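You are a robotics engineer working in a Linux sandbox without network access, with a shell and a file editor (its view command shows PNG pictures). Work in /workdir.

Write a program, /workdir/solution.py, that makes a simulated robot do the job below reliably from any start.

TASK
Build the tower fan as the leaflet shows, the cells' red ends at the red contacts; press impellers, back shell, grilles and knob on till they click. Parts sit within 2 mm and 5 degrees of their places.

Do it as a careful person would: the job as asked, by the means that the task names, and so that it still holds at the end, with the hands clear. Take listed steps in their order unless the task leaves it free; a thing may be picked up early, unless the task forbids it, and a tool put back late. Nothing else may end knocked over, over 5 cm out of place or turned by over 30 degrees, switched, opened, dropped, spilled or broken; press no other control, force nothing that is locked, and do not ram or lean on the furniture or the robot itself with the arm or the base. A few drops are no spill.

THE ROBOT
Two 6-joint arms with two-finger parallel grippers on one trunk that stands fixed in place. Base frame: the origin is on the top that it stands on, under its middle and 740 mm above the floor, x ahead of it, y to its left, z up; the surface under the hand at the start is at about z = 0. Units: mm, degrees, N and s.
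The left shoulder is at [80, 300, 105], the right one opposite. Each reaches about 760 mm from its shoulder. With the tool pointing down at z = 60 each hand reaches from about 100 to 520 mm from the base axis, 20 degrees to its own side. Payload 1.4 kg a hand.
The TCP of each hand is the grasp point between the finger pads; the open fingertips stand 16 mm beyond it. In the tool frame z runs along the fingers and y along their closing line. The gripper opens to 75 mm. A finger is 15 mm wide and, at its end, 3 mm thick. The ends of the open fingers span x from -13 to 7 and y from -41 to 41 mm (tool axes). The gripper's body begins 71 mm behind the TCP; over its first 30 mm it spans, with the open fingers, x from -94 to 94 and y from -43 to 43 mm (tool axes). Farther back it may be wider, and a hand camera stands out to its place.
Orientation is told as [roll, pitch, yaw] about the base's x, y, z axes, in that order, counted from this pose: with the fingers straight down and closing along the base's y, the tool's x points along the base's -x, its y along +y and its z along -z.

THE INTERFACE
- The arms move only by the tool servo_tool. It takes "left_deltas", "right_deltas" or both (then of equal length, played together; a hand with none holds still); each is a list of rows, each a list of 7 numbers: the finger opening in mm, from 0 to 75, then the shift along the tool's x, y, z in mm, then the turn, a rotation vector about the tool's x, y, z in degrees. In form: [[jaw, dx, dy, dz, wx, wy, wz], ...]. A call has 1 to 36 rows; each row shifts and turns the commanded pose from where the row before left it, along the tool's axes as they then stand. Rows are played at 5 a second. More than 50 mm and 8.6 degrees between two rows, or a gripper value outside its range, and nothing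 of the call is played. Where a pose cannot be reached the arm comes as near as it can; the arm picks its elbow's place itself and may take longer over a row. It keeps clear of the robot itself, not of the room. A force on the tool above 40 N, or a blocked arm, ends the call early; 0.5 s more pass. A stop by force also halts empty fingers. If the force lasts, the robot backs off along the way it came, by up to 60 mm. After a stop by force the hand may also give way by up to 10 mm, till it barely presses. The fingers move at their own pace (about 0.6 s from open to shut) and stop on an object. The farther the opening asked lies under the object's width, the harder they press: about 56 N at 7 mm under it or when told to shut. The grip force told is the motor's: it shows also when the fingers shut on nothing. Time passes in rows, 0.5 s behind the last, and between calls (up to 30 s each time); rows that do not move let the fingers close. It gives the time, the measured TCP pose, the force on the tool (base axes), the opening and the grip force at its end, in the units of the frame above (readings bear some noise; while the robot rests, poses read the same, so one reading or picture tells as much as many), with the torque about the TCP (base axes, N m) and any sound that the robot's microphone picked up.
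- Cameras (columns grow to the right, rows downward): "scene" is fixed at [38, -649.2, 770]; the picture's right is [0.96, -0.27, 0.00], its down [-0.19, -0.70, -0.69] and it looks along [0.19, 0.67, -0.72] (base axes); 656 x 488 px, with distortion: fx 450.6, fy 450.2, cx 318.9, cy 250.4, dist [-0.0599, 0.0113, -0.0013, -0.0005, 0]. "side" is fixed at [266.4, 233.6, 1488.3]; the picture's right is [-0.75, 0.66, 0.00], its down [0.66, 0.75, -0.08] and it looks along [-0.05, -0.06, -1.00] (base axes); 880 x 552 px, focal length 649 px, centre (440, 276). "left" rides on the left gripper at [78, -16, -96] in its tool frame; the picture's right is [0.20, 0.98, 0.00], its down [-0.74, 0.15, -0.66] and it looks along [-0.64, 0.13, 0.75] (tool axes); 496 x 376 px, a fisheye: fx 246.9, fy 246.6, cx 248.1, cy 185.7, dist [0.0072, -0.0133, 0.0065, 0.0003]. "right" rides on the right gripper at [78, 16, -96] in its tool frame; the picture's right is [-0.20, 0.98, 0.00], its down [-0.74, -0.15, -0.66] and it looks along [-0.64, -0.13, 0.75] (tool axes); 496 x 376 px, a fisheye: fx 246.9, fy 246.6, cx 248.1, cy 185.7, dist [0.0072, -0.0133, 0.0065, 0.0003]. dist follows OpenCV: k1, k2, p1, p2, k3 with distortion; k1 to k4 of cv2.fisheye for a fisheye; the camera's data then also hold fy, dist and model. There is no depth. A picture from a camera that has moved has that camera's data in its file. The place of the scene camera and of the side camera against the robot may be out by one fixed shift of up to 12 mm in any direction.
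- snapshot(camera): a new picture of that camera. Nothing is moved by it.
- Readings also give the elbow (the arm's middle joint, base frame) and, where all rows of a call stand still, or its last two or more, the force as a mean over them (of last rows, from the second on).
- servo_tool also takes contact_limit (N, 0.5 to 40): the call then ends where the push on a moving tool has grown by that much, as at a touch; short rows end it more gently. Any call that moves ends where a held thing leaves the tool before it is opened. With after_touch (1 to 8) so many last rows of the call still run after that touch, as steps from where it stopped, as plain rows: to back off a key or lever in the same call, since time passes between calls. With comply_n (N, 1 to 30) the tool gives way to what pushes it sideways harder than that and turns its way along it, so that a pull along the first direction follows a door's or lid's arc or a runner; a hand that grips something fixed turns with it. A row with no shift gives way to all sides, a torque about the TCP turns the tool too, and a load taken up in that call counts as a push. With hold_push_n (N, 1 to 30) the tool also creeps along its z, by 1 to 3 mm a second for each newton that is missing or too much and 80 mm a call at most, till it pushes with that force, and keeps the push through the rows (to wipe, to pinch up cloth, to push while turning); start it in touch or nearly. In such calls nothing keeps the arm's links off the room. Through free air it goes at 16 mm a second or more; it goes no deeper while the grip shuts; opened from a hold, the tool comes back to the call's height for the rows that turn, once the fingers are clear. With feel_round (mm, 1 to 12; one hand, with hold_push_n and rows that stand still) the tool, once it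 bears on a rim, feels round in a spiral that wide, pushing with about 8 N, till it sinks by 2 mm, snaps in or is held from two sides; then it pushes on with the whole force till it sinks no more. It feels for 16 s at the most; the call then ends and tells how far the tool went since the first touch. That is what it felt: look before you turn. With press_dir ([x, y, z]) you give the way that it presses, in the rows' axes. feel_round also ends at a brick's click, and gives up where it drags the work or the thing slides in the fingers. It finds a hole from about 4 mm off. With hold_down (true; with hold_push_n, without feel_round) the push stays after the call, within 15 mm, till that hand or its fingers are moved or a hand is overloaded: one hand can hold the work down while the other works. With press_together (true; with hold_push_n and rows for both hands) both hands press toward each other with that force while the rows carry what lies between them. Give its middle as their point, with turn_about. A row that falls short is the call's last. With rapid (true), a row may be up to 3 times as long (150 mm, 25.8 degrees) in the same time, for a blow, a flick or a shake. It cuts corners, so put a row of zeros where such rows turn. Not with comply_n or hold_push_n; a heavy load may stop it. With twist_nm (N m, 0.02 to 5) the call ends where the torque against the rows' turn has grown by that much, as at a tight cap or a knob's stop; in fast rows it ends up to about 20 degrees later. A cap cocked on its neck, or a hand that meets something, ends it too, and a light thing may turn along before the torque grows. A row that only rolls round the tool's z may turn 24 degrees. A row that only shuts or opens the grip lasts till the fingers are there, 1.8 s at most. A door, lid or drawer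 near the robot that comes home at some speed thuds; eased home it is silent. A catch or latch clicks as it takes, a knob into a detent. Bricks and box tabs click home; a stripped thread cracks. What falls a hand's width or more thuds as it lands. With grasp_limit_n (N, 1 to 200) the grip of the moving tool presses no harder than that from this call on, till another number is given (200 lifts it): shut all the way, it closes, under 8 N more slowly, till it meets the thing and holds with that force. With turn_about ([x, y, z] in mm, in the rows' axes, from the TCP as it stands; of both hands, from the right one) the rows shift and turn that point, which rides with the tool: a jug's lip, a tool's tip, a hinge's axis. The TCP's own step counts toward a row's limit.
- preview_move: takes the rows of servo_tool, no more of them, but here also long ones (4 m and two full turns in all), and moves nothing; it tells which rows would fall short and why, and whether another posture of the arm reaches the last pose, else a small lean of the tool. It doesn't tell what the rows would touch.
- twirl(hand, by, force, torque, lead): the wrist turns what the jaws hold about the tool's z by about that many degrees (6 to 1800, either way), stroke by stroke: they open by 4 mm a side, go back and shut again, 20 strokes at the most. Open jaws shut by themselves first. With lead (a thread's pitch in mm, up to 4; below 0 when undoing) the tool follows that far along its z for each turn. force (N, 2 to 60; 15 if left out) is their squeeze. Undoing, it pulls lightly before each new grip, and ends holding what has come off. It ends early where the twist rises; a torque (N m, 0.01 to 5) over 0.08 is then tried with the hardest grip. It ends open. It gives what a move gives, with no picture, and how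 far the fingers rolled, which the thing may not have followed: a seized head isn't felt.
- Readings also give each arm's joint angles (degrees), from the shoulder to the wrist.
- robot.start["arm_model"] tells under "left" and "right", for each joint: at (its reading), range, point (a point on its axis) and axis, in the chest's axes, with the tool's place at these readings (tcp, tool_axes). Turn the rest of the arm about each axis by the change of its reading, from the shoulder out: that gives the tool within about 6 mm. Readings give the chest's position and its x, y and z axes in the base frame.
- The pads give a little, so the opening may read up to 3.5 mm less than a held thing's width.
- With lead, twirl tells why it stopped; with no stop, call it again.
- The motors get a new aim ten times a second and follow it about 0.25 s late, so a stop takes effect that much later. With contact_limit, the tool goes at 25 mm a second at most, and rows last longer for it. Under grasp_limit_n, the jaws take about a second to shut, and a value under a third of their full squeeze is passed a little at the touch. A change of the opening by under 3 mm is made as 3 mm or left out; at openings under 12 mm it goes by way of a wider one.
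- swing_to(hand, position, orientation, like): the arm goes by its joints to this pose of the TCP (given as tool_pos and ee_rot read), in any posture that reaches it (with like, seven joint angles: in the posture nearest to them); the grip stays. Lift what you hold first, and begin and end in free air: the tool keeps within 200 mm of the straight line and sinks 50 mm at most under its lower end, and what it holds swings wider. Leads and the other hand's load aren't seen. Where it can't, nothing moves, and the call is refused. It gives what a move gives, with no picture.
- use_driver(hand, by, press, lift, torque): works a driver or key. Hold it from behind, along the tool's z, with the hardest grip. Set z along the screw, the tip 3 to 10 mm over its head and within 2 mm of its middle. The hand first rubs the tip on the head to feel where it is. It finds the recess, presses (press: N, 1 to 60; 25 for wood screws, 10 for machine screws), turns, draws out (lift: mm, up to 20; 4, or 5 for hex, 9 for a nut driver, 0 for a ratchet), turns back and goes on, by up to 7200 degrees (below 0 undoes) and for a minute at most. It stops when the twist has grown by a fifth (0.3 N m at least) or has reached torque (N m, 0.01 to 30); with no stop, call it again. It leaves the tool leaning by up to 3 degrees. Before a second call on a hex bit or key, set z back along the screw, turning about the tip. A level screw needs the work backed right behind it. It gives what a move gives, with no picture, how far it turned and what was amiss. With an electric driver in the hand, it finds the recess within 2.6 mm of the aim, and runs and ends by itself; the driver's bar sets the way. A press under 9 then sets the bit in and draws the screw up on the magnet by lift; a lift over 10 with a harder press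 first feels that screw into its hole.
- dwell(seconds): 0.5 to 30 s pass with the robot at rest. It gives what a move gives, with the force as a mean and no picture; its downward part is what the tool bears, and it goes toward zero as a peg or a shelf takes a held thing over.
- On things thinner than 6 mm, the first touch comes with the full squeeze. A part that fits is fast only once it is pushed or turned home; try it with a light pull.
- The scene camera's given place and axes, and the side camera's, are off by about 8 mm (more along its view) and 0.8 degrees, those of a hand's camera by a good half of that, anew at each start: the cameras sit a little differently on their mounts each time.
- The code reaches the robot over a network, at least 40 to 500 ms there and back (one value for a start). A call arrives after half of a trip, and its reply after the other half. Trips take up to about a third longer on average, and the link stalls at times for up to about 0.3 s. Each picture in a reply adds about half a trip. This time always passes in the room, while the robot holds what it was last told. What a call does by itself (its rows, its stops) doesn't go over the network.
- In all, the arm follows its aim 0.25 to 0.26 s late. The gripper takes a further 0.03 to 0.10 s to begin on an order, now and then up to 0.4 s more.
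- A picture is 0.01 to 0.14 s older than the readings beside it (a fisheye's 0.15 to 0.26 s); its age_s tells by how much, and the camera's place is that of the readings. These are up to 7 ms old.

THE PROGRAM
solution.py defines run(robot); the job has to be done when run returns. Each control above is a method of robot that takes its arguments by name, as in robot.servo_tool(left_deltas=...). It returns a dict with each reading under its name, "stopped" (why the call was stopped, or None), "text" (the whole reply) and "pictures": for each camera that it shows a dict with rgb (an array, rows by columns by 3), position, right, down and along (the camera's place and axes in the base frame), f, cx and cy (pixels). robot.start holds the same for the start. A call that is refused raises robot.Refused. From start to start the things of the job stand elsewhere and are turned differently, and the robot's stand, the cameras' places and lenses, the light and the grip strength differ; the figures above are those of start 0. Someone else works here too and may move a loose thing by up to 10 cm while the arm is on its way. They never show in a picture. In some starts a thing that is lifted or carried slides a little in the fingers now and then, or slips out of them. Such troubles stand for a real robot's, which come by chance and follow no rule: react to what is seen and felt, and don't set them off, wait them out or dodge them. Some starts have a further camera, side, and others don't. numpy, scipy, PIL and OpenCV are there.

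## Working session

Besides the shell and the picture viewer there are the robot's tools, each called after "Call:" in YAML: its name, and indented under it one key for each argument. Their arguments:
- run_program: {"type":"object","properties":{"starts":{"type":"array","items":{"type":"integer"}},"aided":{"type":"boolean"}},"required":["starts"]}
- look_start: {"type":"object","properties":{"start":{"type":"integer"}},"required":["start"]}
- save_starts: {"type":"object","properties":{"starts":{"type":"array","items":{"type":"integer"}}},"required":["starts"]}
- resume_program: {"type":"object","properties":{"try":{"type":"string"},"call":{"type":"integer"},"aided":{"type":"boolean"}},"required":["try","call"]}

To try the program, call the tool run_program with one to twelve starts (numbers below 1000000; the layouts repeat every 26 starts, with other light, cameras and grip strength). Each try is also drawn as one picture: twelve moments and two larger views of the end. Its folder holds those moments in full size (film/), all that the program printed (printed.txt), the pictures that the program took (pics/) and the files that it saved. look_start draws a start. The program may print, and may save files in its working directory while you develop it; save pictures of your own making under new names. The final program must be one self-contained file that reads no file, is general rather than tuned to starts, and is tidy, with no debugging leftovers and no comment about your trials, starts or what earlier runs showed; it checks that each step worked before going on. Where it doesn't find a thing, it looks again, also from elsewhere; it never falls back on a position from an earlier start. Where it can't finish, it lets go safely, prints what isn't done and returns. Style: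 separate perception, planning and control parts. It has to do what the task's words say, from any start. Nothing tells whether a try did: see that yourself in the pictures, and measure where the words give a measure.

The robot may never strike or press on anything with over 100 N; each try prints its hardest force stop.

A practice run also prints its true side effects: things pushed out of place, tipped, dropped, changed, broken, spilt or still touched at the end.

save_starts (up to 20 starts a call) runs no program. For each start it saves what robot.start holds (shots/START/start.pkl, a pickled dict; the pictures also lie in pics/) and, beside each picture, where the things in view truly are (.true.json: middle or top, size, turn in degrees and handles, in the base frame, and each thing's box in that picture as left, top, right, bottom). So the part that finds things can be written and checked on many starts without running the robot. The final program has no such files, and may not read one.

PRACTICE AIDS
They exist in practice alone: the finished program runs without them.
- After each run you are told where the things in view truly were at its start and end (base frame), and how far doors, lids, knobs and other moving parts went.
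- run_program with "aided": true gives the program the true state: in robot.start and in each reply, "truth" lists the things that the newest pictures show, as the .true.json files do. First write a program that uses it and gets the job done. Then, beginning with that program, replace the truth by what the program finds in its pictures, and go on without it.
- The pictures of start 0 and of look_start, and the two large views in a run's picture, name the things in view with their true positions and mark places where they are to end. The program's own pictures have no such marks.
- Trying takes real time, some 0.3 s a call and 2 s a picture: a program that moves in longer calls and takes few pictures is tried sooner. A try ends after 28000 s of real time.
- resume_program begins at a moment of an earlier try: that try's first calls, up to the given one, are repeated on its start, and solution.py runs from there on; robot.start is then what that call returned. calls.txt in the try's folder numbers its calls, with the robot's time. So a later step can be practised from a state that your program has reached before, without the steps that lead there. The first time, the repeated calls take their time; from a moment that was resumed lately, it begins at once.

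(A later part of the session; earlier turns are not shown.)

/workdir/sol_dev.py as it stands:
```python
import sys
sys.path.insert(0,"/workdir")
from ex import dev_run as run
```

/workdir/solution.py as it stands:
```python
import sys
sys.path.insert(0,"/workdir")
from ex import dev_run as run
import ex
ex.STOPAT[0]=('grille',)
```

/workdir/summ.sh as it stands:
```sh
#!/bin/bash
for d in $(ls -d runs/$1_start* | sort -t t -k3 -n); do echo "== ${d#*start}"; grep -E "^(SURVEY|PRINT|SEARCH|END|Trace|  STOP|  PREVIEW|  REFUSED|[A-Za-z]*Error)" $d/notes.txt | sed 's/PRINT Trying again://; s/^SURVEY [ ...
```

Call:
resume_program:
  try: "019_start5"
  call: 660
  aided: true

```text
start 5: the program ran to its end; ended at 1026 s after 74 calls; force stops 0; side effects: none; picture: runs/022_start5/film.png
truly, at the start (base frame, mm): tower fan motor middle [226.0, 393.0, 20.0], turned 70.0 degrees; air duct middle [266.0, -328.0, 13.0], turned 91.0 degrees; tower fan motor middle [501.0, 497.0, 20.0], turned -62.0 degrees; air duct middle [239.0, -132.0, 13.0], turned -3.0 degrees; tower fan motor middle [352.0, 537.0, 20.0], turned -57.0 degrees; air duct middle [148.0, -53.0, 13.0], turned 117.0 degrees; red-tipped cell middle [336.0, 396.0, 17.0], turned -111.0 degrees; red-tipped cell middle [377.0, 380.0, 17.0], turned -111.0 degrees; control board middle [465.0, 97.0, 26.0], turned -106.0 degrees; impeller middle [302.0, 311.0, 7.0], turned 58.0 degrees; impeller middle [444.0, 366.0, 7.0], turned 4.0 degrees; impeller middle [160.0, 488.0, 7.0], turned -104.0 degrees; tower fan back shell middle [383.0, 126.0, 21.0], turned -88.0 degrees; speed knob middle [118.0, -190.0, 8.0], turned 52.0 degrees; inlet grille middle [162.0, 135.0, 6.0], turned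 -173.0 degrees; inlet grille middle [444.0, -96.0, 6.0], turned 29.0 degrees
truly, at the end (base frame, mm): tower fan motor middle [281.0, 50.0, 29.0], turned -64.0 degrees; air duct middle [281.0, -12.0, 50.0], turned -162.0 degrees; tower fan motor middle [281.0, 112.0, 29.0], turned 88.0 degrees; air duct middle [281.0, 112.0, 50.0], turned 56.0 degrees; tower fan motor middle [281.0, -12.0, 29.0], turned 167.0 degrees; air duct middle [281.0, 50.0, 50.0], turned 106.0 degrees; red-tipped cell middle [295.0, 185.0, 30.0], turned -90.0 degrees; red-tipped cell middle [265.0, 185.0, 30.0], turned -91.0 degrees; control board middle [280.0, 243.0, 48.0], turned 90.0 degrees; impeller middle [281.0, 112.0, 49.0], turned -91.0 degrees; impeller middle [281.0, 50.0, 49.0], turned -113.0 degrees; impeller middle [281.0, -12.0, 49.0], turned 110.0 degrees; tower fan back shell middle [280.0, 111.0, 47.0], turned -90.0 degrees; speed knob middle [118.0, -190.0, 8.0], turned 52.0 degrees; inlet grille middle [162.0, 135.0, 6.0], turned -173.0 degrees; inlet grille middle [444.0, -96.0, 6.0], turned 29.0 degrees
crash
```

```bash
cd /workdir; for d in runs/021_start* runs/022_start*; do echo == $d; grep -vE "^(  File|    [a-z]+ ?[(=:]|Traceback|    [~^])" $d/notes.txt | cut -c1-150 | tail -n +8 | head -70; done
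```

```text
== runs/021_start2
   asm 0.83 117 [-0.5 -0.7 0.5 0.0 -0.1 -0.0] 
  settle 0 [0.2 0.8 1.7 0.0 0.0 -0.2]
   load 592 w 59.40 0.68 0.53 [-0.2 0.4 -0.7 -0.0 -0.3 0.0]
   asm 0.57 95 [-0.0 -0.6 0.1 0.1 -0.2 -0.0] 
   trim 8 [-1.5 0.1 -0.5] [0.2 0.1 0.2]
   load 601 w 59.40 0.69 0.53 [-0.1 0.4 -0.7 0.0 -0.3 0.0]
   asm 0.63 109 [-0.1 0.7 0.6 -0.0 -0.4 0.0] 
   trim 7 [1.6 0.5 0.3] [0.3 -0.1 -0.1]
   load 609 w 59.40 0.70 0.53 [-0.2 0.4 -0.8 -0.0 -0.3 -0.0]
   asm 0.64 107 [-0.1 0.4 0.3 0.1 -0.3 -0.1] 
  sink 1 h 10.18 18.14 [-0.2 0.1 10.2 0.6 -0.5 0.1] [-2.0 1.3 -0.1]
   load 611 w 59.40 0.80 0.53 [-0.2 0.3 -0.7 -0.2 -0.3 -0.0]
   asm 0.56 95 [0.1 0.5 -0.1 0.0 -0.3 0.0] 
   trim 10 [1.0 -1.5 -0.1] [0.8 -0.4 0.2]
   load 622 w 59.40 0.78 0.53 [-0.2 0.3 -0.7 -0.1 -0.3 -0.0]
   asm 0.66 112 [0.6 -0.6 0.1 -0.1 0.0 0.0] 
   trim 5 [-0.4 -1.2 0.3] [0.1 0.1 -0.2]
   load 628 w 59.40 0.77 0.53 [-0.2 0.3 -0.7 -0.1 -0.4 -0.1]
   asm 0.62 105 [0.9 -0.3 0.1 0.0 -0.0 0.0] 
  sink 2 h 0.81 10.48 [-0.1 0.5 0.8 -0.2 -0.2 0.2] [3.2 -2.3 5.4]
   press 14 dz -1.04 [-0.6 1.8 13.6]
   press 18 dz -0.56 [-2.0 1.6 16.5]
    heard snap 633
   press 22 dz -0.63 [-0.3 0.9 21.6]
   load 635 w 59.40 0.84 0.52 [-0.3 0.3 -0.6 -0.3 -0.4 -0.0]
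   asm 0.89 126 [1.8 -0.1 -0.7 -0.0 -0.0 -0.1] 
   asm 0.93 437 [0.3 -0.7 0.1 -0.1 -0.1 0.3] 
  DONE 0.92 0.80 [-0.0 -0.1 0.0 -0.1 -0.0 0.0] [-0.4 0.1 21.2] z[26.0, 69.0] tilt 0 yaw -90.0
         ~~~~~~~^^^^^^^^^^^^
    builder.build()
    self.advance(kind)
                   ~~~~~~^^^^^^^^^^^^^
    if STOPAT[0] and k.name in STOPAT[0]: raise SystemError('cutoff')
                                          ^^^^^^^^^^^^^^^^^^^^^^^^^^^
SystemError: cutoff

END t 921.90 calls 640 pics 12 cpu 7
== runs/022_start5
   asm 0.79 123 [-0.1 0.5 0.1 0.0 -0.1 0.0] 
  settle 0 [0.5 0.3 0.5 -0.1 -0.2 -0.2]
   load 681 w 59.40 0.78 0.58 [-0.1 0.4 -0.1 0.0 -0.4 0.1]
   asm 0.62 103 [0.2 0.5 0.4 0.0 -0.1 -0.1] 
   trim 1 [-0.5 -0.0 -0.5] [0.1 0.3 0.1]
   load 683 w 59.40 0.75 0.58 [-0.1 0.3 -0.1 -0.1 -0.4 0.1]
   asm 0.63 107 [0.9 0.3 0.3 0.0 -0.1 0.0] 
   trim 4 [0.0 -0.6 0.4] [0.3 -0.0 0.3]
   load 688 w 59.40 0.75 0.58 [-0.1 0.4 -0.1 0.0 -0.4 0.1]
   asm 0.68 115 [0.6 0.2 0.2 0.1 -0.1 -0.0] 
  sink 2 h 5.84 17.51 [-1.3 -0.4 5.8 -0.2 -0.3 0.1] [-3.3 5.4 -2.5]
   load 693 w 59.40 0.79 0.58 [-0.0 0.4 -0.1 0.2 -0.5 0.1]
   asm 0.64 121 [0.1 0.8 0.1 -0.1 0.1 -0.1] 
   trim 8 [0.6 -0.9 -0.5] [0.1 0.3 -0.1]
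   load 702 w 59.40 0.80 0.58 [-0.1 0.3 -0.0 -0.0 -0.4 0.0]
   asm 0.73 136 [0.4 0.0 0.3 0.0 -0.0 -0.0] 
   trim 9 [-0.7 -0.1 0.2] [-0.0 0.3 -0.0]
   load 712 w 59.40 0.82 0.57 [-0.1 0.3 -0.0 0.1 -0.4 0.0]
   asm 0.78 139 [0.1 -0.0 -0.0 -0.1 -0.1 -0.0] 
   trim 7 [-0.0 0.6 -0.1] [-0.3 0.1 -0.2]
   load 720 w 59.40 0.81 0.58 [-0.1 0.3 0.0 0.0 -0.4 0.1]
   asm 0.73 132 [0.4 0.2 0.4 -0.0 -0.2 -0.0] 
  sink 4 h 0.35 8.68 [-0.8 -0.4 0.4 -0.2 -0.2 0.2] [0.8 1.0 4.4]
   press 14 dz -1.22 [-0.1 0.1 13.3]
   press 18 dz -0.80 [0.0 -0.5 17.5]
    heard snap 727
   press 22 dz -1.48 [-0.9 -2.0 22.1]
   load 729 w 59.40 0.82 0.58 [-0.1 0.3 0.1 -0.0 -0.4 -0.0]
   asm 0.86 127 [0.3 -0.3 -0.6 -0.2 -0.4 -0.0] 
   asm 0.94 446 [-0.2 -0.8 0.2 -0.1 -0.0 0.2] 
  DONE 0.94 0.81 [-0.0 -0.1 0.0 -0.2 0.0 0.0] [-0.8 -0.4 21.2] z[26.0, 69.0] tilt 0 yaw -90.0
         ~~~~~~~^^^^^^^^^^^^
    builder.build()
    self.advance(kind)
                   ~~~~~~^^^^^^^^^^^^^
    if STOPAT[0] and k.name in STOPAT[0]: raise SystemError('cutoff')
                                          ^^^^^^^^^^^^^^^^^^^^^^^^^^^
SystemError: cutoff

END t 1025.60 calls 734 pics 13 cpu 7
```

```bash
cd /workdir && cp sol_dev.py solution.py
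```

```text
(no output)
```

Call:
run_program:
  starts: [26,35,27,33,39,40,42,45,47,48,50,51]
  aided: true

```text
start 26: the program ran to its end; ended at 992 s after 609 calls; force stops 0; side effects: none; picture: runs/023_start26/film.png
truly, at the start (base frame, mm): tower fan motor middle [151.0, 450.0, 20.0], turned 158.0 degrees; air duct middle [159.0, -46.0, 13.0], turned 29.0 degrees; tower fan motor middle [513.0, 507.0, 20.0], turned 20.0 degrees; air duct middle [201.0, -200.0, 13.0], turned 16.0 degrees; tower fan motor middle [252.0, 446.0, 20.0], turned 152.0 degrees; air duct middle [345.0, -344.0, 13.0], turned 18.0 degrees; red-tipped cell middle [332.0, 369.0, 17.0], turned -78.0 degrees; red-tipped cell middle [538.0, 389.0, 9.0], turned -43.0 degrees; control board middle [468.0, -158.0, 26.0], turned 75.0 degrees; impeller middle [457.0, 245.0, 7.0], turned -2.0 degrees; impeller middle [443.0, 346.0, 7.0], turned -135.0 degrees; impeller middle [314.0, 566.0, 7.0], turned 86.0 degrees; tower fan back shell middle [383.0, 138.0, 21.0], turned -89.0 degrees; speed knob middle [396.0, -222.0, 8.0], turned -150.0 degrees; inlet grille middle [341.0, -118.0, 6.0], turned 146.0 degrees; inlet grille middle [227.0, -379.0, 6.0], turned 1.0 degrees
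truly, at the end (base frame, mm): tower fan motor middle [281.0, -14.0, 29.0], turned -22.0 degrees; air duct middle [280.0, 111.0, 50.0], turned 14.0 degrees; tower fan motor middle [280.0, 111.0, 29.0], turned 20.0 degrees; air duct middle [281.0, -13.0, 50.0], turned 92.0 degrees; tower fan motor middle [280.0, 49.0, 29.0], turned 32.0 degrees; air duct middle [281.0, 49.0, 50.0], turned 124.0 degrees; red-tipped cell middle [352.0, 250.0, 9.0], turned -91.0 degrees; red-tipped cell middle [295.0, 183.0, 30.0], turned -90.0 degrees; control board middle [468.0, -158.0, 26.0], turned 75.0 degrees; impeller middle [280.0, 111.0, 49.0], turned -22.0 degrees; impeller middle [281.0, -14.0, 49.0], turned 162.0 degrees; impeller middle [280.0, 49.0, 49.0], turned -49.0 degrees; tower fan back shell middle [389.0, 137.0, 21.0], turned -91.0 degrees; speed knob middle [396.0, -222.0, 8.0], turned -150.0 degrees; inlet grille middle [341.0, -118.0, 6.0], turned 146.0 degrees; inlet grille middle [227.0, -379.0, 6.0], turned 1.0 degrees

start 35: the program ran to its end; ended at 1291 s after 1009 calls; force stops 0; side effects: none; picture: runs/023_start35/film.png
truly, at the start (base frame, mm): tower fan motor middle [223.0, 384.0, 20.0], turned 137.0 degrees; air duct middle [343.0, -136.0, 13.0], turned 154.0 degrees; tower fan motor middle [233.0, 577.0, 20.0], turned -51.0 degrees; air duct middle [525.0, -277.0, 13.0], turned -93.0 degrees; tower fan motor middle [443.0, 514.0, 20.0], turned -1.0 degrees; air duct middle [312.0, -316.0, 13.0], turned -19.0 degrees; red-tipped cell middle [354.0, 430.0, 17.0], turned -96.0 degrees; red-tipped cell middle [398.0, 426.0, 17.0], turned -96.0 degrees; control board middle [464.0, -55.0, 26.0], turned -120.0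 degrees; impeller middle [201.0, 78.0, 7.0], turned 30.0 degrees; impeller middle [586.0, 342.0, 7.0], turned -66.0 degrees; impeller middle [391.0, 605.0, 7.0], turned -37.0 degrees; tower fan back shell middle [415.0, 148.0, 21.0], turned -77.0 degrees; speed knob middle [290.0, -210.0, 8.0], turned -149.0 degrees; inlet grille middle [128.0, 59.0, 6.0], turned 1.0 degrees; inlet grille middle [99.0, -114.0, 6.0], turned 85.0 degrees
truly, at the end (base frame, mm): tower fan motor middle [281.0, 110.0, 29.0], turned 15.0 degrees; air duct middle [280.0, 48.0, 50.0], turned -144.0 degrees; tower fan motor middle [280.0, 48.0, 29.0], turned 159.0 degrees; air duct middle [280.0, 110.0, 50.0], turned -6.0 degrees; tower fan motor middle [280.0, -14.0, 29.0], turned -16.0 degrees; air duct middle [280.0, -14.0, 50.0], turned 74.0 degrees; red-tipped cell middle [265.0, 183.0, 30.0], turned -90.0 degrees; red-tipped cell middle [296.0, 183.0, 30.0], turned -90.0 degrees; control board middle [281.0, 240.0, 48.0], turned -90.0 degrees; impeller middle [280.0, -14.0, 49.0], turned -2.0 degrees; impeller middle [281.0, 110.0, 49.0], turned -159.0 degrees; impeller middle [280.0, 48.0, 49.0], turned 99.0 degrees; tower fan back shell middle [280.0, 109.0, 47.0], turned -90.0 degrees; speed knob middle [281.0, 240.0, 72.0], turned -121.0 degrees; inlet grille middle [280.0, 110.0, 70.0], turned 150.0 degrees; inlet grille middle [280.0, -14.0, 70.0], turned 114.0 degrees

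start 27: the program ran to its end; ended at 1145 s after 857 calls; force stops 0; side effects: none; picture: runs/023_start27/film.png
truly, at the start (base frame, mm): tower fan motor middle [121.0, -31.0, 20.0], turned 117.0 degrees; air duct middle [48.0, -460.0, 13.0], turned -143.0 degrees; tower fan motor middle [269.0, 387.0, 20.0], turned 143.0 degrees; air duct middle [2.0, -127.0, 13.0], turned -74.0 degrees; tower fan motor middle [173.0, 303.0, 20.0], turned 160.0 degrees; air duct middle [354.0, -259.0, 13.0], turned 75.0 degrees; red-tipped cell middle [352.0, 201.0, 17.0], turned 100.0 degrees; red-tipped cell middle [466.0, 309.0, 9.0], turned -69.0 degrees; control board middle [344.0, -342.0, 26.0], turned -172.0 degrees; impeller middle [124.0, 165.0, 7.0], turned -2.0 degrees; impeller middle [264.0, 291.0, 7.0], turned 180.0 degrees; impeller middle [364.0, 331.0, 7.0], turned -113.0 degrees; tower fan back shell middle [345.0, -4.0, 21.0], turned 94.0 degrees; speed knob middle [433.0, -494.0, 8.0], turned 3.0 degrees; inlet grille middle [212.0, -304.0, 6.0], turned 162.0 degrees; inlet grille middle [174.0, -447.0, 6.0], turned 16.0 degrees
truly, at the end (base frame, mm): tower fan motor middle [230.0, -165.0, 29.0], turned 163.0 degrees; air duct middle [230.0, -102.0, 50.0], turned 75.0 degrees; tower fan motor middle [230.0, -40.0, 29.0], turned 38.0 degrees; air duct middle [230.0, -165.0, 50.0], turned -174.0 degrees; tower fan motor middle [230.0, -103.0, 29.0], turned 162.0 degrees; air duct middle [229.0, -41.0, 50.0], turned 151.0 degrees; red-tipped cell middle [214.0, 32.0, 30.0], turned -90.0 degrees; red-tipped cell middle [245.0, 32.0, 30.0], turned -90.0 degrees; impeller middle [230.0, -165.0, 49.0], turned 112.0 degrees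; impeller middle [230.0, -40.0, 49.0], turned 90.0 degrees; impeller middle [230.0, -103.0, 49.0], turned 158.0 degrees; tower fan back shell middle [230.0, -41.0, 47.0], turned -89.0 degrees; speed knob middle [229.0, 90.0, 72.0], turned 123.0 degrees; inlet grille middle [231.0, -103.0, 70.0], turned -62.0 degrees; inlet grille middle [231.0, -165.0, 70.0], turned -179.0 degrees; cell rest middle [350.0, 209.0, 6.0], turned -86.0 degrees

start 33: the program ran to its end; ended at 1901 s after 1173 calls; force stops 0; side effects: tw knob is still touched; picture: runs/023_start33/film.png
truly, at the start (base frame, mm): tower fan motor middle [255.0, 241.0, 20.0], turned -66.0 degrees; air duct middle [133.0, -584.0, 13.0], turned -121.0 degrees; tower fan motor middle [113.0, 69.0, 20.0], turned 88.0 degrees; air duct middle [354.0, -526.0, 13.0], turned 13.0 degrees; tower fan motor middle [469.0, 173.0, 20.0], turned -147.0 degrees; air duct middle [255.0, -648.0, 13.0], turned 129.0 degrees; red-tipped cell middle [340.0, 56.0, 9.0], turned 2.0 degrees; red-tipped cell middle [587.0, 72.0, 9.0], turned -94.0 degrees; control board middle [439.0, -510.0, 26.0], turned -5.0 degrees; impeller middle [174.0, -14.0, 7.0], turned 134.0 degrees; impeller middle [363.0, 8.0, 7.0], turned -103.0 degrees; impeller middle [383.0, 259.0, 7.0], turned 94.0 degrees; tower fan back shell middle [417.0, -212.0, 21.0], turned -70.0 degrees; speed knob middle [214.0, -575.0, 8.0], turned 63.0 degrees; inlet grille middle [169.0, -263.0, 6.0], turned -127.0 degrees; inlet grille middle [548.0, -510.0, 6.0], turned -171.0 degrees
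truly, at the end (base frame, mm): tower fan motor middle [281.0, -251.0, 29.0], turned -99.0 degrees; air duct middle [280.0, -312.0, 50.0], turned -132.0 degrees; tower fan motor middle [281.0, -189.0, 29.0], turned 103.0 degrees; air duct middle [281.0, -189.0, 50.0], turned 146.0 degrees; tower fan motor middle [280.0, -313.0, 29.0], turned 2.0 degrees; air duct middle [281.0, -251.0, 50.0], turned -37.0 degrees; red-tipped cell middle [265.0, -116.0, 30.0], turned -89.0 degrees; red-tipped cell middle [295.0, -116.0, 30.0], turned -90.0 degrees; control board middle [281.0, -57.0, 48.0], turned 90.0 degrees; impeller middle [281.0, -251.0, 49.0], turned 160.0 degrees; impeller middle [281.0, -189.0, 49.0], turned -88.0 degrees; impeller middle [280.0, -313.0, 49.0], turned -131.0 degrees; tower fan back shell middle [280.0, -190.0, 47.0], turned -90.0 degrees; speed knob middle [282.0, -55.0, 80.0], turned -147.0 degrees; inlet grille middle [280.0, -251.0, 70.0], turned -21.0 degrees; inlet grille middle [280.0, -313.0, 70.0], turned 130.0 degrees
crash

start 39: the program ran to its end; ended at 986 s after 791 calls; force stops 0; side effects: none; picture: runs/023_start39/film.png
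truly, at the start (base frame, mm): tower fan motor middle [426.0, 518.0, 20.0], turned -86.0 degrees; air duct middle [127.0, -102.0, 13.0], turned -81.0 degrees; tower fan motor middle [242.0, 484.0, 20.0], turned 138.0 degrees; air duct middle [434.0, -359.0, 13.0], turned -52.0 degrees; tower fan motor middle [116.0, 556.0, 20.0], turned -19.0 degrees; air duct middle [282.0, -282.0, 13.0], turned -13.0 degrees; red-tipped cell middle [256.0, 380.0, 9.0], turned 93.0 degrees; red-tipped cell middle [501.0, 378.0, 9.0], turned -83.0 degrees; control board middle [198.0, -124.0, 26.0], turned -20.0 degrees; impeller middle [151.0, 150.0, 7.0], turned 27.0 degrees; impeller middle [197.0, 333.0, 7.0], turned -47.0 degrees; impeller middle [357.0, 487.0, 7.0], turned 78.0 degrees; tower fan back shell middle [390.0, 99.0, 21.0], turned -89.0 degrees; speed knob middle [302.0, -207.0, 8.0], turned 161.0 degrees; inlet grille middle [159.0, -352.0, 6.0], turned -99.0 degrees; inlet grille middle [422.0, -144.0, 6.0], turned 7.0 degrees
truly, at the end (base frame, mm): tower fan motor middle [281.0, 49.0, 29.0], turned -176.0 degrees; air duct middle [280.0, 112.0, 50.0], turned -65.0 degrees; tower fan motor middle [280.0, 112.0, 29.0], turned 4.0 degrees; air duct middle [280.0, 49.0, 50.0], turned 53.0 degrees; tower fan motor middle [281.0, -13.0, 29.0], turned 176.0 degrees; air duct middle [281.0, -13.0, 50.0], turned 77.0 degrees; red-tipped cell middle [265.0, 185.0, 30.0], turned -90.0 degrees; red-tipped cell middle [295.0, 184.0, 30.0], turned -90.0 degrees; control board middle [279.0, 242.0, 48.0], turned -90.0 degrees; impeller middle [281.0, -13.0, 49.0], turned -31.0 degrees; impeller middle [281.0, 49.0, 49.0], turned 161.0 degrees; impeller middle [280.0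, 112.0, 49.0], turned -41.0 degrees; tower fan back shell middle [280.0, 111.0, 47.0], turned -90.0 degrees; speed knob middle [279.0, 242.0, 72.0], turned -153.0 degrees; inlet grille middle [280.0, 49.0, 70.0], turned -99.0 degrees; inlet grille middle [281.0, -13.0, 70.0], turned 82.0 degrees

start 40: the program ran to its end; ended at 1166 s after 950 calls; force stops 0; side effects: none; picture: runs/023_start40/film.png
truly, at the start (base frame, mm): tower fan motor middle [558.0, 338.0, 20.0], turned 74.0 degrees; air duct middle [455.0, -180.0, 13.0], turned 16.0 degrees; tower fan motor middle [97.0, 434.0, 20.0], turned 120.0 degrees; air duct middle [603.0, -266.0, 13.0], turned -63.0 degrees; tower fan motor middle [455.0, 381.0, 20.0], turned 36.0 degrees; air duct middle [253.0, -485.0, 13.0], turned 9.0 degrees; red-tipped cell middle [332.0, 273.0, 17.0], turned -114.0 degrees; red-tipped cell middle [372.0, 255.0, 17.0], turned -114.0 degrees; control board middle [381.0, -170.0, 26.0], turned 150.0 degrees; impeller middle [211.0, 12.0, 7.0], turned -92.0 degrees; impeller middle [175.0, 275.0, 7.0], turned -96.0 degrees; impeller middle [214.0, 500.0, 7.0], turned 103.0 degrees; tower fan back shell middle [414.0, 41.0, 21.0], turned 111.0 degrees; speed knob middle [402.0, -341.0, 8.0], turned 12.0 degrees; inlet grille middle [122.0, 21.0, 6.0], turned 52.0 degrees; inlet grille middle [109.0, -99.0, 6.0], turned -2.0 degrees
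truly, at the end (base frame, mm): tower fan motor middle [280.0, -112.0, 29.0], turned -14.0 degrees; air duct middle [280.0, 11.0, 50.0], turned 29.0 degrees; tower fan motor middle [280.0, 11.0, 29.0], turned 0.0 degrees; air duct middle [281.0, -112.0, 50.0], turned 5.0 degrees; air duct middle [280.0, -50.0, 50.0], turned 144.0 degrees; red-tipped cell middle [264.0, 85.0, 30.0], turned -90.0 degrees; red-tipped cell middle [295.0, 85.0, 30.0], turned -90.0 degrees; control board middle [280.0, 142.0, 48.0], turned -90.0 degrees; impeller middle [280.0, -112.0, 49.0], turned -155.0 degrees; impeller middle [280.0, -50.0, 49.0], turned -79.0 degrees; impeller middle [280.0, 11.0, 49.0], turned -22.0 degrees; tower fan back shell middle [280.0, 11.0, 47.0], turned -90.0 degrees; speed knob middle [280.0, 142.0, 72.0], turned 26.0 degrees; inlet grille middle [280.0, -50.0, 70.0], turned 74.0 degrees; inlet grille middle [280.0, -112.0, 70.0], turned 28.0 degrees; inlet grille middle [280.0, 12.0, 70.0], turned 92.0 degrees

start 42: the program ran to its end; ended at 1354 s after 878 calls; force stops 0; side effects: none; picture: runs/023_start42/film.png
truly, at the start (base frame, mm): tower fan motor middle [243.0, 491.0, 20.0], turned -40.0 degrees; air duct middle [300.0, -264.0, 13.0], turned -45.0 degrees; tower fan motor middle [-33.0, 486.0, 20.0], turned 164.0 degrees; air duct middle [367.0, 66.0, 13.0], turned 9.0 degrees; tower fan motor middle [273.0, 642.0, 20.0], turned 164.0 degrees; air duct middle [230.0, -126.0, 13.0], turned 135.0 degrees; red-tipped cell middle [233.0, 567.0, 9.0], turned 173.0 degrees; red-tipped cell middle [412.0, 537.0, 9.0], turned -49.0 degrees; control board middle [63.0, 127.0, 26.0], turned 43.0 degrees; impeller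 middle [301.0, 392.0, 7.0], turned -168.0 degrees; impeller middle [-68.0, 402.0, 7.0], turned -73.0 degrees; impeller middle [106.0, 594.0, 7.0], turned -94.0 degrees; tower fan back shell middle [282.0, 196.0, 21.0], turned -94.0 degrees; speed knob middle [305.0, -61.0, 8.0], turned 163.0 degrees; inlet grille middle [374.0, -127.0, 6.0], turned 109.0 degrees; inlet grille middle [125.0, -36.0, 6.0], turned -139.0 degrees
truly, at the end (base frame, mm): tower fan motor middle [181.0, 147.0, 29.0], turned -175.0 degrees; air duct middle [181.0, 85.0, 50.0], turned 30.0 degrees; tower fan motor middle [181.0, 85.0, 29.0], turned -46.0 degrees; air duct middle [180.0, 209.0, 50.0], turned 39.0 degrees; tower fan motor middle [180.0, 209.0, 29.0], turned 85.0 degrees; air duct middle [181.0, 147.0, 50.0], turned 15.0 degrees; red-tipped cell middle [195.0, 282.0, 30.0], turned -90.0 degrees; red-tipped cell middle [165.0, 282.0, 30.0], turned -90.0 degrees; control board middle [227.0, -58.0, 26.0], turned 31.0 degrees; impeller middle [181.0, 147.0, 49.0], turned 58.0 degrees; impeller middle [180.0, 209.0, 49.0], turned 120.0 degrees; impeller middle [181.0, 85.0, 49.0], turned 101.0 degrees; tower fan back shell middle [282.0, 196.0, 21.0], turned -94.0 degrees; speed knob middle [305.0, -61.0, 8.0], turned 163.0 degrees; inlet grille middle [374.0, -127.0, 6.0], turned 109.0 degrees; inlet grille middle [125.0, -36.0, 6.0], turned -139.0 degrees

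start 45: the program ran to its end; ended at 1222 s after 869 calls; force stops 0; side effects: none; picture: runs/023_start45/film.png
truly, at the start (base frame, mm): tower fan motor middle [312.0, 297.0, 20.0], turned 84.0 degrees; air duct middle [383.0, -223.0, 13.0], turned 85.0 degrees; tower fan motor middle [220.0, 490.0, 20.0], turned -151.0 degrees; air duct middle [430.0, -414.0, 13.0], turned -179.0 degrees; tower fan motor middle [267.0, 394.0, 20.0], turned -62.0 degrees; air duct middle [337.0, -530.0, 13.0], turned 106.0 degrees; red-tipped cell middle [413.0, 233.0, 17.0], turned -117.0 degrees; red-tipped cell middle [408.0, 316.0, 9.0], turned 47.0 degrees; control board middle [471.0, -105.0, 26.0], turned -112.0 degrees; impeller middle [111.0, 131.0, 7.0], turned 114.0 degrees; impeller middle [519.0, 277.0, 7.0], turned 166.0 degrees; impeller middle [418.0, 418.0, 7.0], turned 3.0 degrees; tower fan back shell middle [377.0, 16.0, 21.0], turned -93.0 degrees; speed knob middle [165.0, -66.0, 8.0], turned 61.0 degrees; inlet grille middle [225.0, -254.0, 6.0], turned -117.0 degrees; inlet grille middle [348.0, -297.0, 6.0], turned 90.0 degrees
truly, at the end (base frame, mm): tower fan motor middle [280.0, -112.0, 29.0], turned -4.0 degrees; air duct middle [280.0, 11.0, 50.0], turned 163.0 degrees; tower fan motor middle [279.0, -50.0, 29.0], turned 75.0 degrees; air duct middle [279.0, -50.0, 50.0], turned -74.0 degrees; tower fan motor middle [280.0, 12.0, 29.0], turned 180.0 degrees; air duct middle [280.0, -112.0, 50.0], turned -164.0 degrees; red-tipped cell middle [295.0, 85.0, 30.0], turned -90.0 degrees; red-tipped cell middle [264.0, 85.0, 30.0], turned -90.0 degrees; control board middle [280.0, 143.0, 48.0], turned -90.0 degrees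; impeller middle [280.0, -112.0, 49.0], turned 175.0 degrees; impeller middle [280.0, 12.0, 49.0], turned 134.0 degrees; impeller middle [279.0, -50.0, 49.0], turned -114.0 degrees; tower fan back shell middle [280.0, 11.0, 47.0], turned -90.0 degrees; speed knob middle [280.0, 143.0, 72.0], turned 46.0 degrees; inlet grille middle [279.0, -112.0, 70.0], turned -13.0 degrees; inlet grille middle [280.0, 12.0, 70.0], turned 179.0 degrees

start 47: the program ran to its end; ended at 760 s after 395 calls; force stops 0; side effects: none; picture: runs/023_start47/film.png
truly, at the start (base frame, mm): tower fan motor middle [372.0, 568.0, 20.0], turned -83.0 degrees; air duct middle [141.0, 136.0, 13.0], turned 160.0 degrees; tower fan motor middle [146.0, 245.0, 20.0], turned -104.0 degrees; air duct middle [264.0, -102.0, 13.0], turned 119.0 degrees; tower fan motor middle [305.0, 677.0, 20.0], turned 53.0 degrees; air duct middle [319.0, -224.0, 13.0], turned 45.0 degrees; red-tipped cell middle [308.0, 498.0, 9.0], turned -144.0 degrees; red-tipped cell middle [495.0, 507.0, 9.0], turned 164.0 degrees; control board middle [178.0, -58.0, 26.0], turned -93.0 degrees; impeller middle [294.0, 424.0, 7.0], turned 81.0 degrees; impeller middle [136.0, 372.0, 7.0], turned -46.0 degrees; impeller middle [48.0, 555.0, 7.0], turned -123.0 degrees; tower fan back shell middle [378.0, 201.0, 21.0], turned -89.0 degrees; speed knob middle [478.0, 202.0, 8.0], turned 178.0 degrees; inlet grille middle [372.0, -5.0, 6.0], turned -85.0 degrees; inlet grille middle [508.0, -153.0, 6.0], turned 11.0 degrees
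truly, at the end (base frame, mm): tower fan motor middle [280.0, 85.0, 29.0], turned 142.0 degrees; air duct middle [141.0, 136.0, 13.0], turned 160.0 degrees; tower fan motor middle [280.0, 209.0, 29.0], turned 166.0 degrees; air duct middle [264.0, -102.0, 13.0], turned 119.0 degrees; tower fan motor middle [280.0, 147.0, 29.0], turned -172.0 degrees; air duct middle [319.0, -224.0, 13.0], turned 45.0 degrees; red-tipped cell middle [308.0, 498.0, 9.0], turned -144.0 degrees; red-tipped cell middle [495.0, 507.0, 9.0], turned 164.0 degrees; control board middle [178.0, -58.0, 26.0], turned -93.0 degrees; impeller middle [280.0, 147.0, 49.0], turned -55.0 degrees; impeller middle [136.0, 372.0, 7.0], turned -46.0 degrees; impeller middle [280.0, 85.0, 49.0], turned 58.0 degrees; tower fan back shell middle [378.0, 201.0, 21.0], turned -89.0 degrees; speed knob middle [478.0, 202.0, 8.0], turned 178.0 degrees; inlet grille middle [372.0, -5.0, 6.0], turned -85.0 degrees; inlet grille middle [508.0, -153.0, 6.0], turned 11.0 degrees

start 48: the program ran to its end; ended at 1409 s after 1055 calls; force stops 0; side effects: none; picture: runs/023_start48/film.png
truly, at the start (base frame, mm): tower fan motor middle [601.0, 495.0, 20.0], turned 39.0 degrees; air duct middle [157.0, 249.0, 13.0], turned 78.0 degrees; tower fan motor middle [126.0, 413.0, 20.0], turned 28.0 degrees; air duct middle [357.0, -84.0, 13.0], turned -42.0 degrees; tower fan motor middle [43.0, 562.0, 20.0], turned 142.0 degrees; air duct middle [357.0, -294.0, 13.0], turned -141.0 degrees; red-tipped cell middle [354.0, 547.0, 9.0], turned -96.0 degrees; red-tipped cell middle [441.0, 391.0, 9.0], turned -17.0 degrees; control board middle [314.0, -180.0, 26.0], turned -9.0 degrees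; impeller middle [229.0, 451.0, 7.0], turned 166.0 degrees; impeller middle [417.0, 537.0, 7.0], turned -114.0 degrees; impeller middle [191.0, 655.0, 7.0], turned 8.0 degrees; tower fan back shell middle [385.0, 183.0, 21.0], turned -88.0 degrees; speed knob middle [146.0, 76.0, 8.0], turned 108.0 degrees; inlet grille middle [124.0, -64.0, 6.0], turned 130.0 degrees; inlet grille middle [246.0, -242.0, 6.0], turned 92.0 degrees
truly, at the end (base frame, mm): tower fan motor middle [280.0, 211.0, 29.0], turned -66.0 degrees; air duct middle [280.0, 211.0, 50.0], turned -24.0 degrees; air duct middle [280.0, 149.0, 50.0], turned 168.0 degrees; tower fan motor middle [280.0, 87.0, 29.0], turned -37.0 degrees; air duct middle [279.0, 88.0, 50.0], turned -45.0 degrees; red-tipped cell middle [295.0, 284.0, 30.0], turned -90.0 degrees; red-tipped cell middle [264.0, 284.0, 30.0], turned -91.0 degrees; control board middle [280.0, 343.0, 48.0], turned -90.0 degrees; impeller middle [280.0, 211.0, 49.0], turned 19.0 degrees; impeller middle [280.0, 149.0, 49.0], turned 98.0 degrees; impeller middle [280.0, 87.0, 49.0], turned -157.0 degrees; tower fan back shell middle [280.0, 211.0, 47.0], turned -90.0 degrees; speed knob middle [280.0, 343.0, 72.0], turned -86.0 degrees; inlet grille middle [280.0, 149.0, 70.0], turned 114.0 degrees; inlet grille middle [280.0, 211.0, 70.0], turned 92.0 degrees; inlet grille middle [279.0, 87.0, 70.0], turned -153.0 degrees

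start 50: the program ran to its end; ended at 1249 s after 845 calls; force stops 0; side effects: none; picture: runs/023_start50/film.png
truly, at the start (base frame, mm): tower fan motor middle [181.0, 566.0, 20.0], turned 108.0 degrees; air duct middle [306.0, -311.0, 13.0], turned -6.0 degrees; tower fan motor middle [153.0, 264.0, 20.0], turned -96.0 degrees; air duct middle [495.0, -196.0, 13.0], turned 98.0 degrees; tower fan motor middle [458.0, 384.0, 20.0], turned -47.0 degrees; air duct middle [221.0, -191.0, 13.0], turned 35.0 degrees; red-tipped cell middle [301.0, 371.0, 17.0], turned -95.0 degrees; red-tipped cell middle [344.0, 367.0, 17.0], turned -95.0 degrees; control board middle [450.0, -117.0, 26.0], turned 39.0 degrees; impeller middle [472.0, 235.0, 7.0], turned -123.0 degrees; impeller middle [141.0, 415.0, 7.0], turned 157.0 degrees; impeller middle [313.0, 464.0, 7.0], turned 125.0 degrees; tower fan back shell middle [392.0, 140.0, 21.0], turned -87.0 degrees; speed knob middle [403.0, -50.0, 8.0], turned -51.0 degrees; inlet grille middle [336.0, -120.0, 6.0], turned 25.0 degrees; inlet grille middle [154.0, -21.0, 6.0], turned 44.0 degrees
truly, at the end (base frame, mm): tower fan motor middle [280.0, -12.0, 29.0], turned -57.0 degrees; air duct middle [280.0, 49.0, 50.0], turned 82.0 degrees; tower fan motor middle [280.0, 112.0, 29.0], turned 174.0 degrees; air duct middle [280.0, 112.0, 50.0], turned 174.0 degrees; air duct middle [279.0, -12.0, 50.0], turned 97.0 degrees; red-tipped cell middle [264.0, 185.0, 30.0], turned -90.0 degrees; control board middle [279.0, 243.0, 48.0], turned 90.0 degrees; impeller middle [280.0, 112.0, 49.0], turned -123.0 degrees; impeller middle [280.0, 50.0, 49.0], turned 67.0 degrees; impeller middle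 [280.0, -12.0, 49.0], turned 7.0 degrees; tower fan back shell middle [280.0, 111.0, 47.0], turned -90.0 degrees; speed knob middle [279.0, 243.0, 72.0], turned 174.0 degrees; inlet grille middle [280.0, -13.0, 70.0], turned 84.0 degrees; inlet grille middle [280.0, 111.0, 70.0], turned 30.0 degrees; inlet grille middle [280.0, 49.0, 70.0], turned 25.0 degrees; cell rest middle [323.0, 369.0, 6.0], turned -95.0 degrees

start 51: the program ran to its end; ended at 1052 s after 780 calls; force stops 0; side effects: none; picture: runs/023_start51/film.png
truly, at the start (base frame, mm): tower fan motor middle [445.0, 559.0, 20.0], turned 99.0 degrees; air duct middle [380.0, -108.0, 13.0], turned 162.0 degrees; tower fan motor middle [211.0, 451.0, 20.0], turned -39.0 degrees; air duct middle [257.0, -249.0, 13.0], turned -104.0 degrees; tower fan motor middle [128.0, 206.0, 20.0], turned -34.0 degrees; air duct middle [390.0, -202.0, 13.0], turned 3.0 degrees; red-tipped cell middle [382.0, 492.0, 9.0], turned 172.0 degrees; red-tipped cell middle [378.0, 418.0, 9.0], turned 0.0 degrees; control board middle [468.0, 139.0, 26.0], turned -49.0 degrees; impeller middle [210.0, 340.0, 7.0], turned 66.0 degrees; impeller middle [50.0, 495.0, 7.0], turned -110.0 degrees; impeller middle [213.0, 549.0, 7.0], turned -103.0 degrees; tower fan back shell middle [385.0, 116.0, 21.0], turned -87.0 degrees; speed knob middle [375.0, -274.0, 8.0], turned -62.0 degrees; inlet grille middle [177.0, 103.0, 6.0], turned -161.0 degrees; inlet grille middle [81.0, 87.0, 6.0], turned 4.0 degrees
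truly, at the end (base frame, mm): tower fan motor middle [280.0, 110.0, 29.0], turned 84.0 degrees; air duct middle [280.0, 47.0, 50.0], turned -137.0 degrees; tower fan motor middle [280.0, -14.0, 29.0], turned -174.0 degrees; air duct middle [280.0, -14.0, 50.0], turned -28.0 degrees; tower fan motor middle [280.0, 47.0, 29.0], turned -109.0 degrees; air duct middle [280.0, 110.0, 50.0], turned 77.0 degrees; red-tipped cell middle [295.0, 183.0, 30.0], turned -90.0 degrees; red-tipped cell middle [264.0, 183.0, 30.0], turned -90.0 degrees; control board middle [279.0, 240.0, 48.0], turned -90.0 degrees; impeller middle [280.0, 47.0, 49.0], turned 69.0 degrees; impeller middle [280.0, -14.0, 49.0], turned 111.0 degrees; tower fan back shell middle [280.0, 109.0, 47.0], turned -90.0 degrees; speed knob middle [279.0, 240.0, 72.0], turned -2.0 degrees; inlet grille middle [280.0, 109.0, 70.0], turned -146.0 degrees; inlet grille middle [280.0, 47.0, 70.0], turned -71.0 degrees; inlet grille middle [280.0, -15.0, 70.0], turned -12.0 degrees
```

```bash
cd /workdir && ./summ.sh 023
```

```text
== 26
STOP 1 swing_to {'stopped': None, 't': 0.8}
STOP 2 swing_to {'stopped': None, 't': 1.6}
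SURVEY n 55 {} cpu 41
STOP 409 servo_tool {'stopped': 'stopped in row 9 (left hand): the held thing left the tool; the commanded pose is now the measured one', 't': 545.6, "left joints allow
STOP 410 swing_to {'stopped': None, 't': 546.4}
the left arm was stopped: stopped in row 9 (left hand): the held thing left the tool; the commanded pose is now the measured one.
SEARCH cell 3 calls
no arm can take a cell where it seems to lie.
PRINT Not done, as no cell is to be seen. Still to be built in: cell, board, back shell, grille, knob.
END t 992.00 calls 609 pics 141 cpu 201
== 27
STOP 1 swing_to {'stopped': None, 't': 0.8}
STOP 2 swing_to {'stopped': None, 't': 1.7}
SURVEY n 56 {} cpu 43
PRINT The fan is built.
END t 1144.60 calls 857 pics 173 cpu 117
== 33
STOP 1 swing_to {'stopped': None, 't': 1.0}
STOP 2 swing_to {'stopped': None, 't': 2.1}
SURVEY n 67 {} cpu 45
the left hand does not get down to its place.
the cell is not where it was.
Traceback (most recent call last):
SystemError: cutoff
END t 1900.80 calls 1173 pics 208 cpu 191
== 35
STOP 1 swing_to {'stopped': None, 't': 1.4}
STOP 2 swing_to {'stopped': None, 't': 2.2}
SURVEY n 55 {} cpu 37
STOP 730 servo_tool {'stopped': 'stopped in row 4 (left hand): the held thing left the tool; the commanded pose is now the measured one', 't': 941.4, "left joints allow
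STOP 731 swing_to {'stopped': None, 't': 942.3}
the left arm was stopped: stopped in row 4 (left hand): the held thing left the tool; the commanded pose is now the measured one.
SEARCH back shell 5 calls
PRINT The fan is built.
END t 1291.00 calls 1009 pics 202 cpu 144
== 39
STOP 1 swing_to {'stopped': None, 't': 1.3}
STOP 2 swing_to {'stopped': None, 't': 2.1}
SURVEY n 55 {} cpu 38
PRINT The fan is built.
END t 985.50 calls 791 pics 163 cpu 117
== 40
STOP 1 swing_to {'stopped': None, 't': 0.8}
STOP 2 swing_to {'stopped': None, 't': 1.6}
SURVEY n 56 {} cpu 39
the duct is not where it was.
SEARCH duct 3 calls
PRINT The fan is built.
END t 1165.90 calls 950 pics 190 cpu 146
== 42
STOP 1 swing_to {'stopped': None, 't': 1.0}
STOP 2 swing_to {'stopped': None, 't': 2.0}
SURVEY n 64 {} cpu 46
the motor is not where it was.
10  the left hand does not get down to its place.
PRINT Not done, as a board could not be built in. Still to be built in: board, back shell, grille, knob.
END t 1354.20 calls 878 pics 142 cpu 133
== 45
STOP 1 swing_to {'stopped': None, 't': 0.9}
STOP 2 swing_to {'stopped': None, 't': 1.9}
SURVEY n 56 {} cpu 39
the impeller has slid in the fingers.
PRINT The fan is built.
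END t 1222.30 calls 869 pics 175 cpu 117
== 47
STOP 1 swing_to {'stopped': None, 't': 1.0}
STOP 2 swing_to {'stopped': None, 't': 2.0}
SURVEY n 54 {} cpu 39
PREVIEW 254 lower left hand would fall short: row 2, 3, 4 (row 2: the arm would meet the robot's body; short by 4.0 mm and 0.0 degrees; no clear posture reaches the las
the robot is in the way of its left arm.
PREVIEW 261 take left hand would fall short: row 1, 3 (row 1: the arm would meet the robot's body; short by 13.0 mm and 2.0 degrees; no clear posture reaches the last p
the robot is in the way of its left arm.
PREVIEW 268 take left hand would fall short: row 1 (row 1: the arm would meet the robot's body; short by 8.0 mm and 1.0 degrees; another posture of the arm reaches the 
the robot is in the way of its left arm.
PREVIEW 278 lower left hand would fall short: row 3, 4, 5 (row 3: the arm would meet the robot's body; short by 5.0 mm and 0.0 degrees; no clear posture reaches the las
the robot is in the way of its left arm.
PREVIEW 285 take left hand would fall short: row 1, 2, 3 (row 1: the arm would meet the robot's body; short by 13.0 mm and 2.0 degrees; no clear posture reaches the las
the robot is in the way of its left arm.
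PREVIEW 292 take left hand would fall short: row 1 (row 1: the arm would meet the robot's body; short by 5.0 mm and 1.0 degrees; another posture of the arm reaches the 
the robot is in the way of its left arm.
PREVIEW 302 lower left hand would fall short: row 4, 5 (row 4: the arm would meet the robot's body; short by 4.0 mm and 0.0 degrees; no clear posture reaches the last p
the robot is in the way of its left arm.
PREVIEW 309 take left hand would fall short: row 1, 2, 3 (row 1: the arm would meet the robot's body; short by 11.0 mm and 2.0 degrees; no clear posture reaches the las
the robot is in the way of its left arm.
PREVIEW 319 lower left hand would fall short: row 3, 4, 5, 6 (row 3: the arm would meet the robot's body; short by 4.0 mm and 0.0 degrees; no clear posture reaches the 
the robot is in the way of its left arm.
PREVIEW 326 take left hand would fall short: row 1, 2, 3 (row 1: the arm would meet the robot's body; short by 8.0 mm and 1.0 degrees; no clear posture reaches the last
the robot is in the way of its left arm.
there is less room round the impeller than it seemed.
PREVIEW 339 take left hand would fall short: row 3 (row 3: the arm would meet the robot's body; short by 14.0 mm and 0.0 degrees; another posture of the arm reaches the
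the robot is in the way of its left arm.
STOP 341 servo_tool {'stopped': None, 't': 636.2, 'left hand out of reach, approached as far as the arm can': 'row 5 (row 5: joint 4 at its end (1 is at the shoulder); 
STOP 342 swing_to {'stopped': None, 't': 637.2}
PRINT clear: the left arm was stopped: left hand out of reach, approached as far as the arm can
STOP 345 servo_tool {'stopped': None, 't': 650.0, 'left hand out of reach, approached as far as the arm can': "row 22 (row 22: the arm would meet the robot's body; shor
STOP 346 swing_to {'stopped': None, 't': 651.1}
the left arm was stopped: left hand out of reach, approached as far as the arm can.
PREVIEW 353 take left hand would fall short: row 3 (row 3: the arm would meet the robot's body; short by 6.0 mm and 0.0 degrees; no clear posture reaches the last pose 
the robot is in the way of its left arm.
PREVIEW 357 take left hand would fall short: row 12 (row 12: the arm would meet the robot's body; short by 5.0 mm and 1.0 degrees; no clear posture reaches the last pos
PREVIEW 358 take left hand would fall short: row 12 (row 12: the arm would meet the robot's body; short by 5.0 mm and 1.0 degrees; no clear posture reaches the last pos
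PREVIEW 359 take left hand would fall short: row 15 (row 15: the arm would meet the robot's body; short by 4.0 mm and 2.0 degrees; no clear posture reaches the last pos
PREVIEW 360 take left hand would fall short: row 20 (row 20: the arm would meet the robot's body; short by 5.0 mm and 2.0 degrees; no clear posture reaches the last pos
PREVIEW 361 take left hand would fall short: row 15 (row 15: the arm would meet the robot's body; short by 5.0 mm and 1.0 degrees; no clear posture reaches the last pos
the left arm has no way to its place.
PREVIEW 366 take left hand would fall short: row 1, 2, 3 (row 1: the arm would meet the robot's body; short by 4.0 mm and 0.0 degrees; another posture of the arm reache
the robot is in the way of its left arm.
PREVIEW 370 take left hand would fall short: row 20 (row 20: the arm would meet the robot's body; short by 5.0 mm and 0.0 degrees; no clear posture reaches the last pos
PREVIEW 371 take left hand would fall short: row 20 (row 20: the arm would meet the robot's body; short by 5.0 mm and 0.0 degrees; no clear posture reaches the last pos
PREVIEW 372 take left hand would fall short: row 20 (row 20: the arm would meet the robot's body; short by 5.0 mm and 0.0 degrees; no clear posture reaches the last pos
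PREVIEW 373 take left hand would fall short: row 20 (row 20: the arm would meet the robot's body; short by 5.0 mm and 0.0 degrees; no clear posture reaches the last pos
PREVIEW 374 take left hand would fall short: row 16 (row 16: the arm would meet the robot's body; short by 4.0 mm and 0.0 degrees; no clear posture reaches the last pos
the left arm has no way to its place.
PREVIEW 376 take left hand would fall short: row 20 (row 20: the arm would meet the robot's body; short by 5.0 mm and 0.0 degrees; no clear posture reaches the last pos
PREVIEW 377 take left hand would fall short: row 20 (row 20: the arm would meet the robot's body; short by 5.0 mm and 0.0 degrees; no clear posture reaches the last pos
PREVIEW 378 take left hand would fall short: row 20 (row 20: the arm would meet the robot's body; short by 5.0 mm and 0.0 degrees; no clear posture reaches the last pos
PREVIEW 379 take left hand would fall short: row 20 (row 20: the arm would meet the robot's body; short by 5.0 mm and 0.0 degrees; no clear posture reaches the last pos
PREVIEW 380 take left hand would fall short: row 19 (row 19: the arm would meet the robot's body; short by 7.0 mm and 2.0 degrees; no clear posture reaches the last pos
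the left arm has no way to its place.
STOP 383 servo_tool {'stopped': None, 't': 732.3, 'left hand out of reach, approached as far as the arm can': "row 22 (row 22: the arm would meet the robot's body; shor
STOP 384 swing_to {'stopped': None, 't': 733.3}
the left arm was stopped: left hand out of reach, approached as far as the arm can.
PREVIEW 391 take left hand would fall short: row 3 (row 3: the arm would meet the robot's body; short by 3.0 mm and 0.0 degrees; no clear posture reaches the last pose 
the robot is in the way of its left arm.
PRINT Not done, as a impeller could not be built in. Still to be built in: impeller, duct, cell, board, back shell, grille, knob.
END t 759.90 calls 395 pics 79 cpu 216
== 48
STOP 1 swing_to {'stopped': None, 't': 0.9}
STOP 2 swing_to {'stopped': None, 't': 1.7}
SURVEY n 67 {} cpu 45
2  the motor is not where it was.
2  there is less room round the motor than it seemed.
PRINT The fan is built.
END t 1408.80 calls 1055 pics 204 cpu 169
== 50
STOP 1 swing_to {'stopped': None, 't': 1.0}
STOP 2 swing_to {'stopped': None, 't': 2.0}
SURVEY n 55 {} cpu 39
PRINT The fan is built.
END t 1249.00 calls 845 pics 171 cpu 120
== 51
STOP 1 swing_to {'stopped': None, 't': 0.9}
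STOP 2 swing_to {'stopped': None, 't': 1.8}
SURVEY n 55 {} cpu 38
PRINT The fan is built.
END t 1052.30 calls 780 pics 171 cpu 121
```

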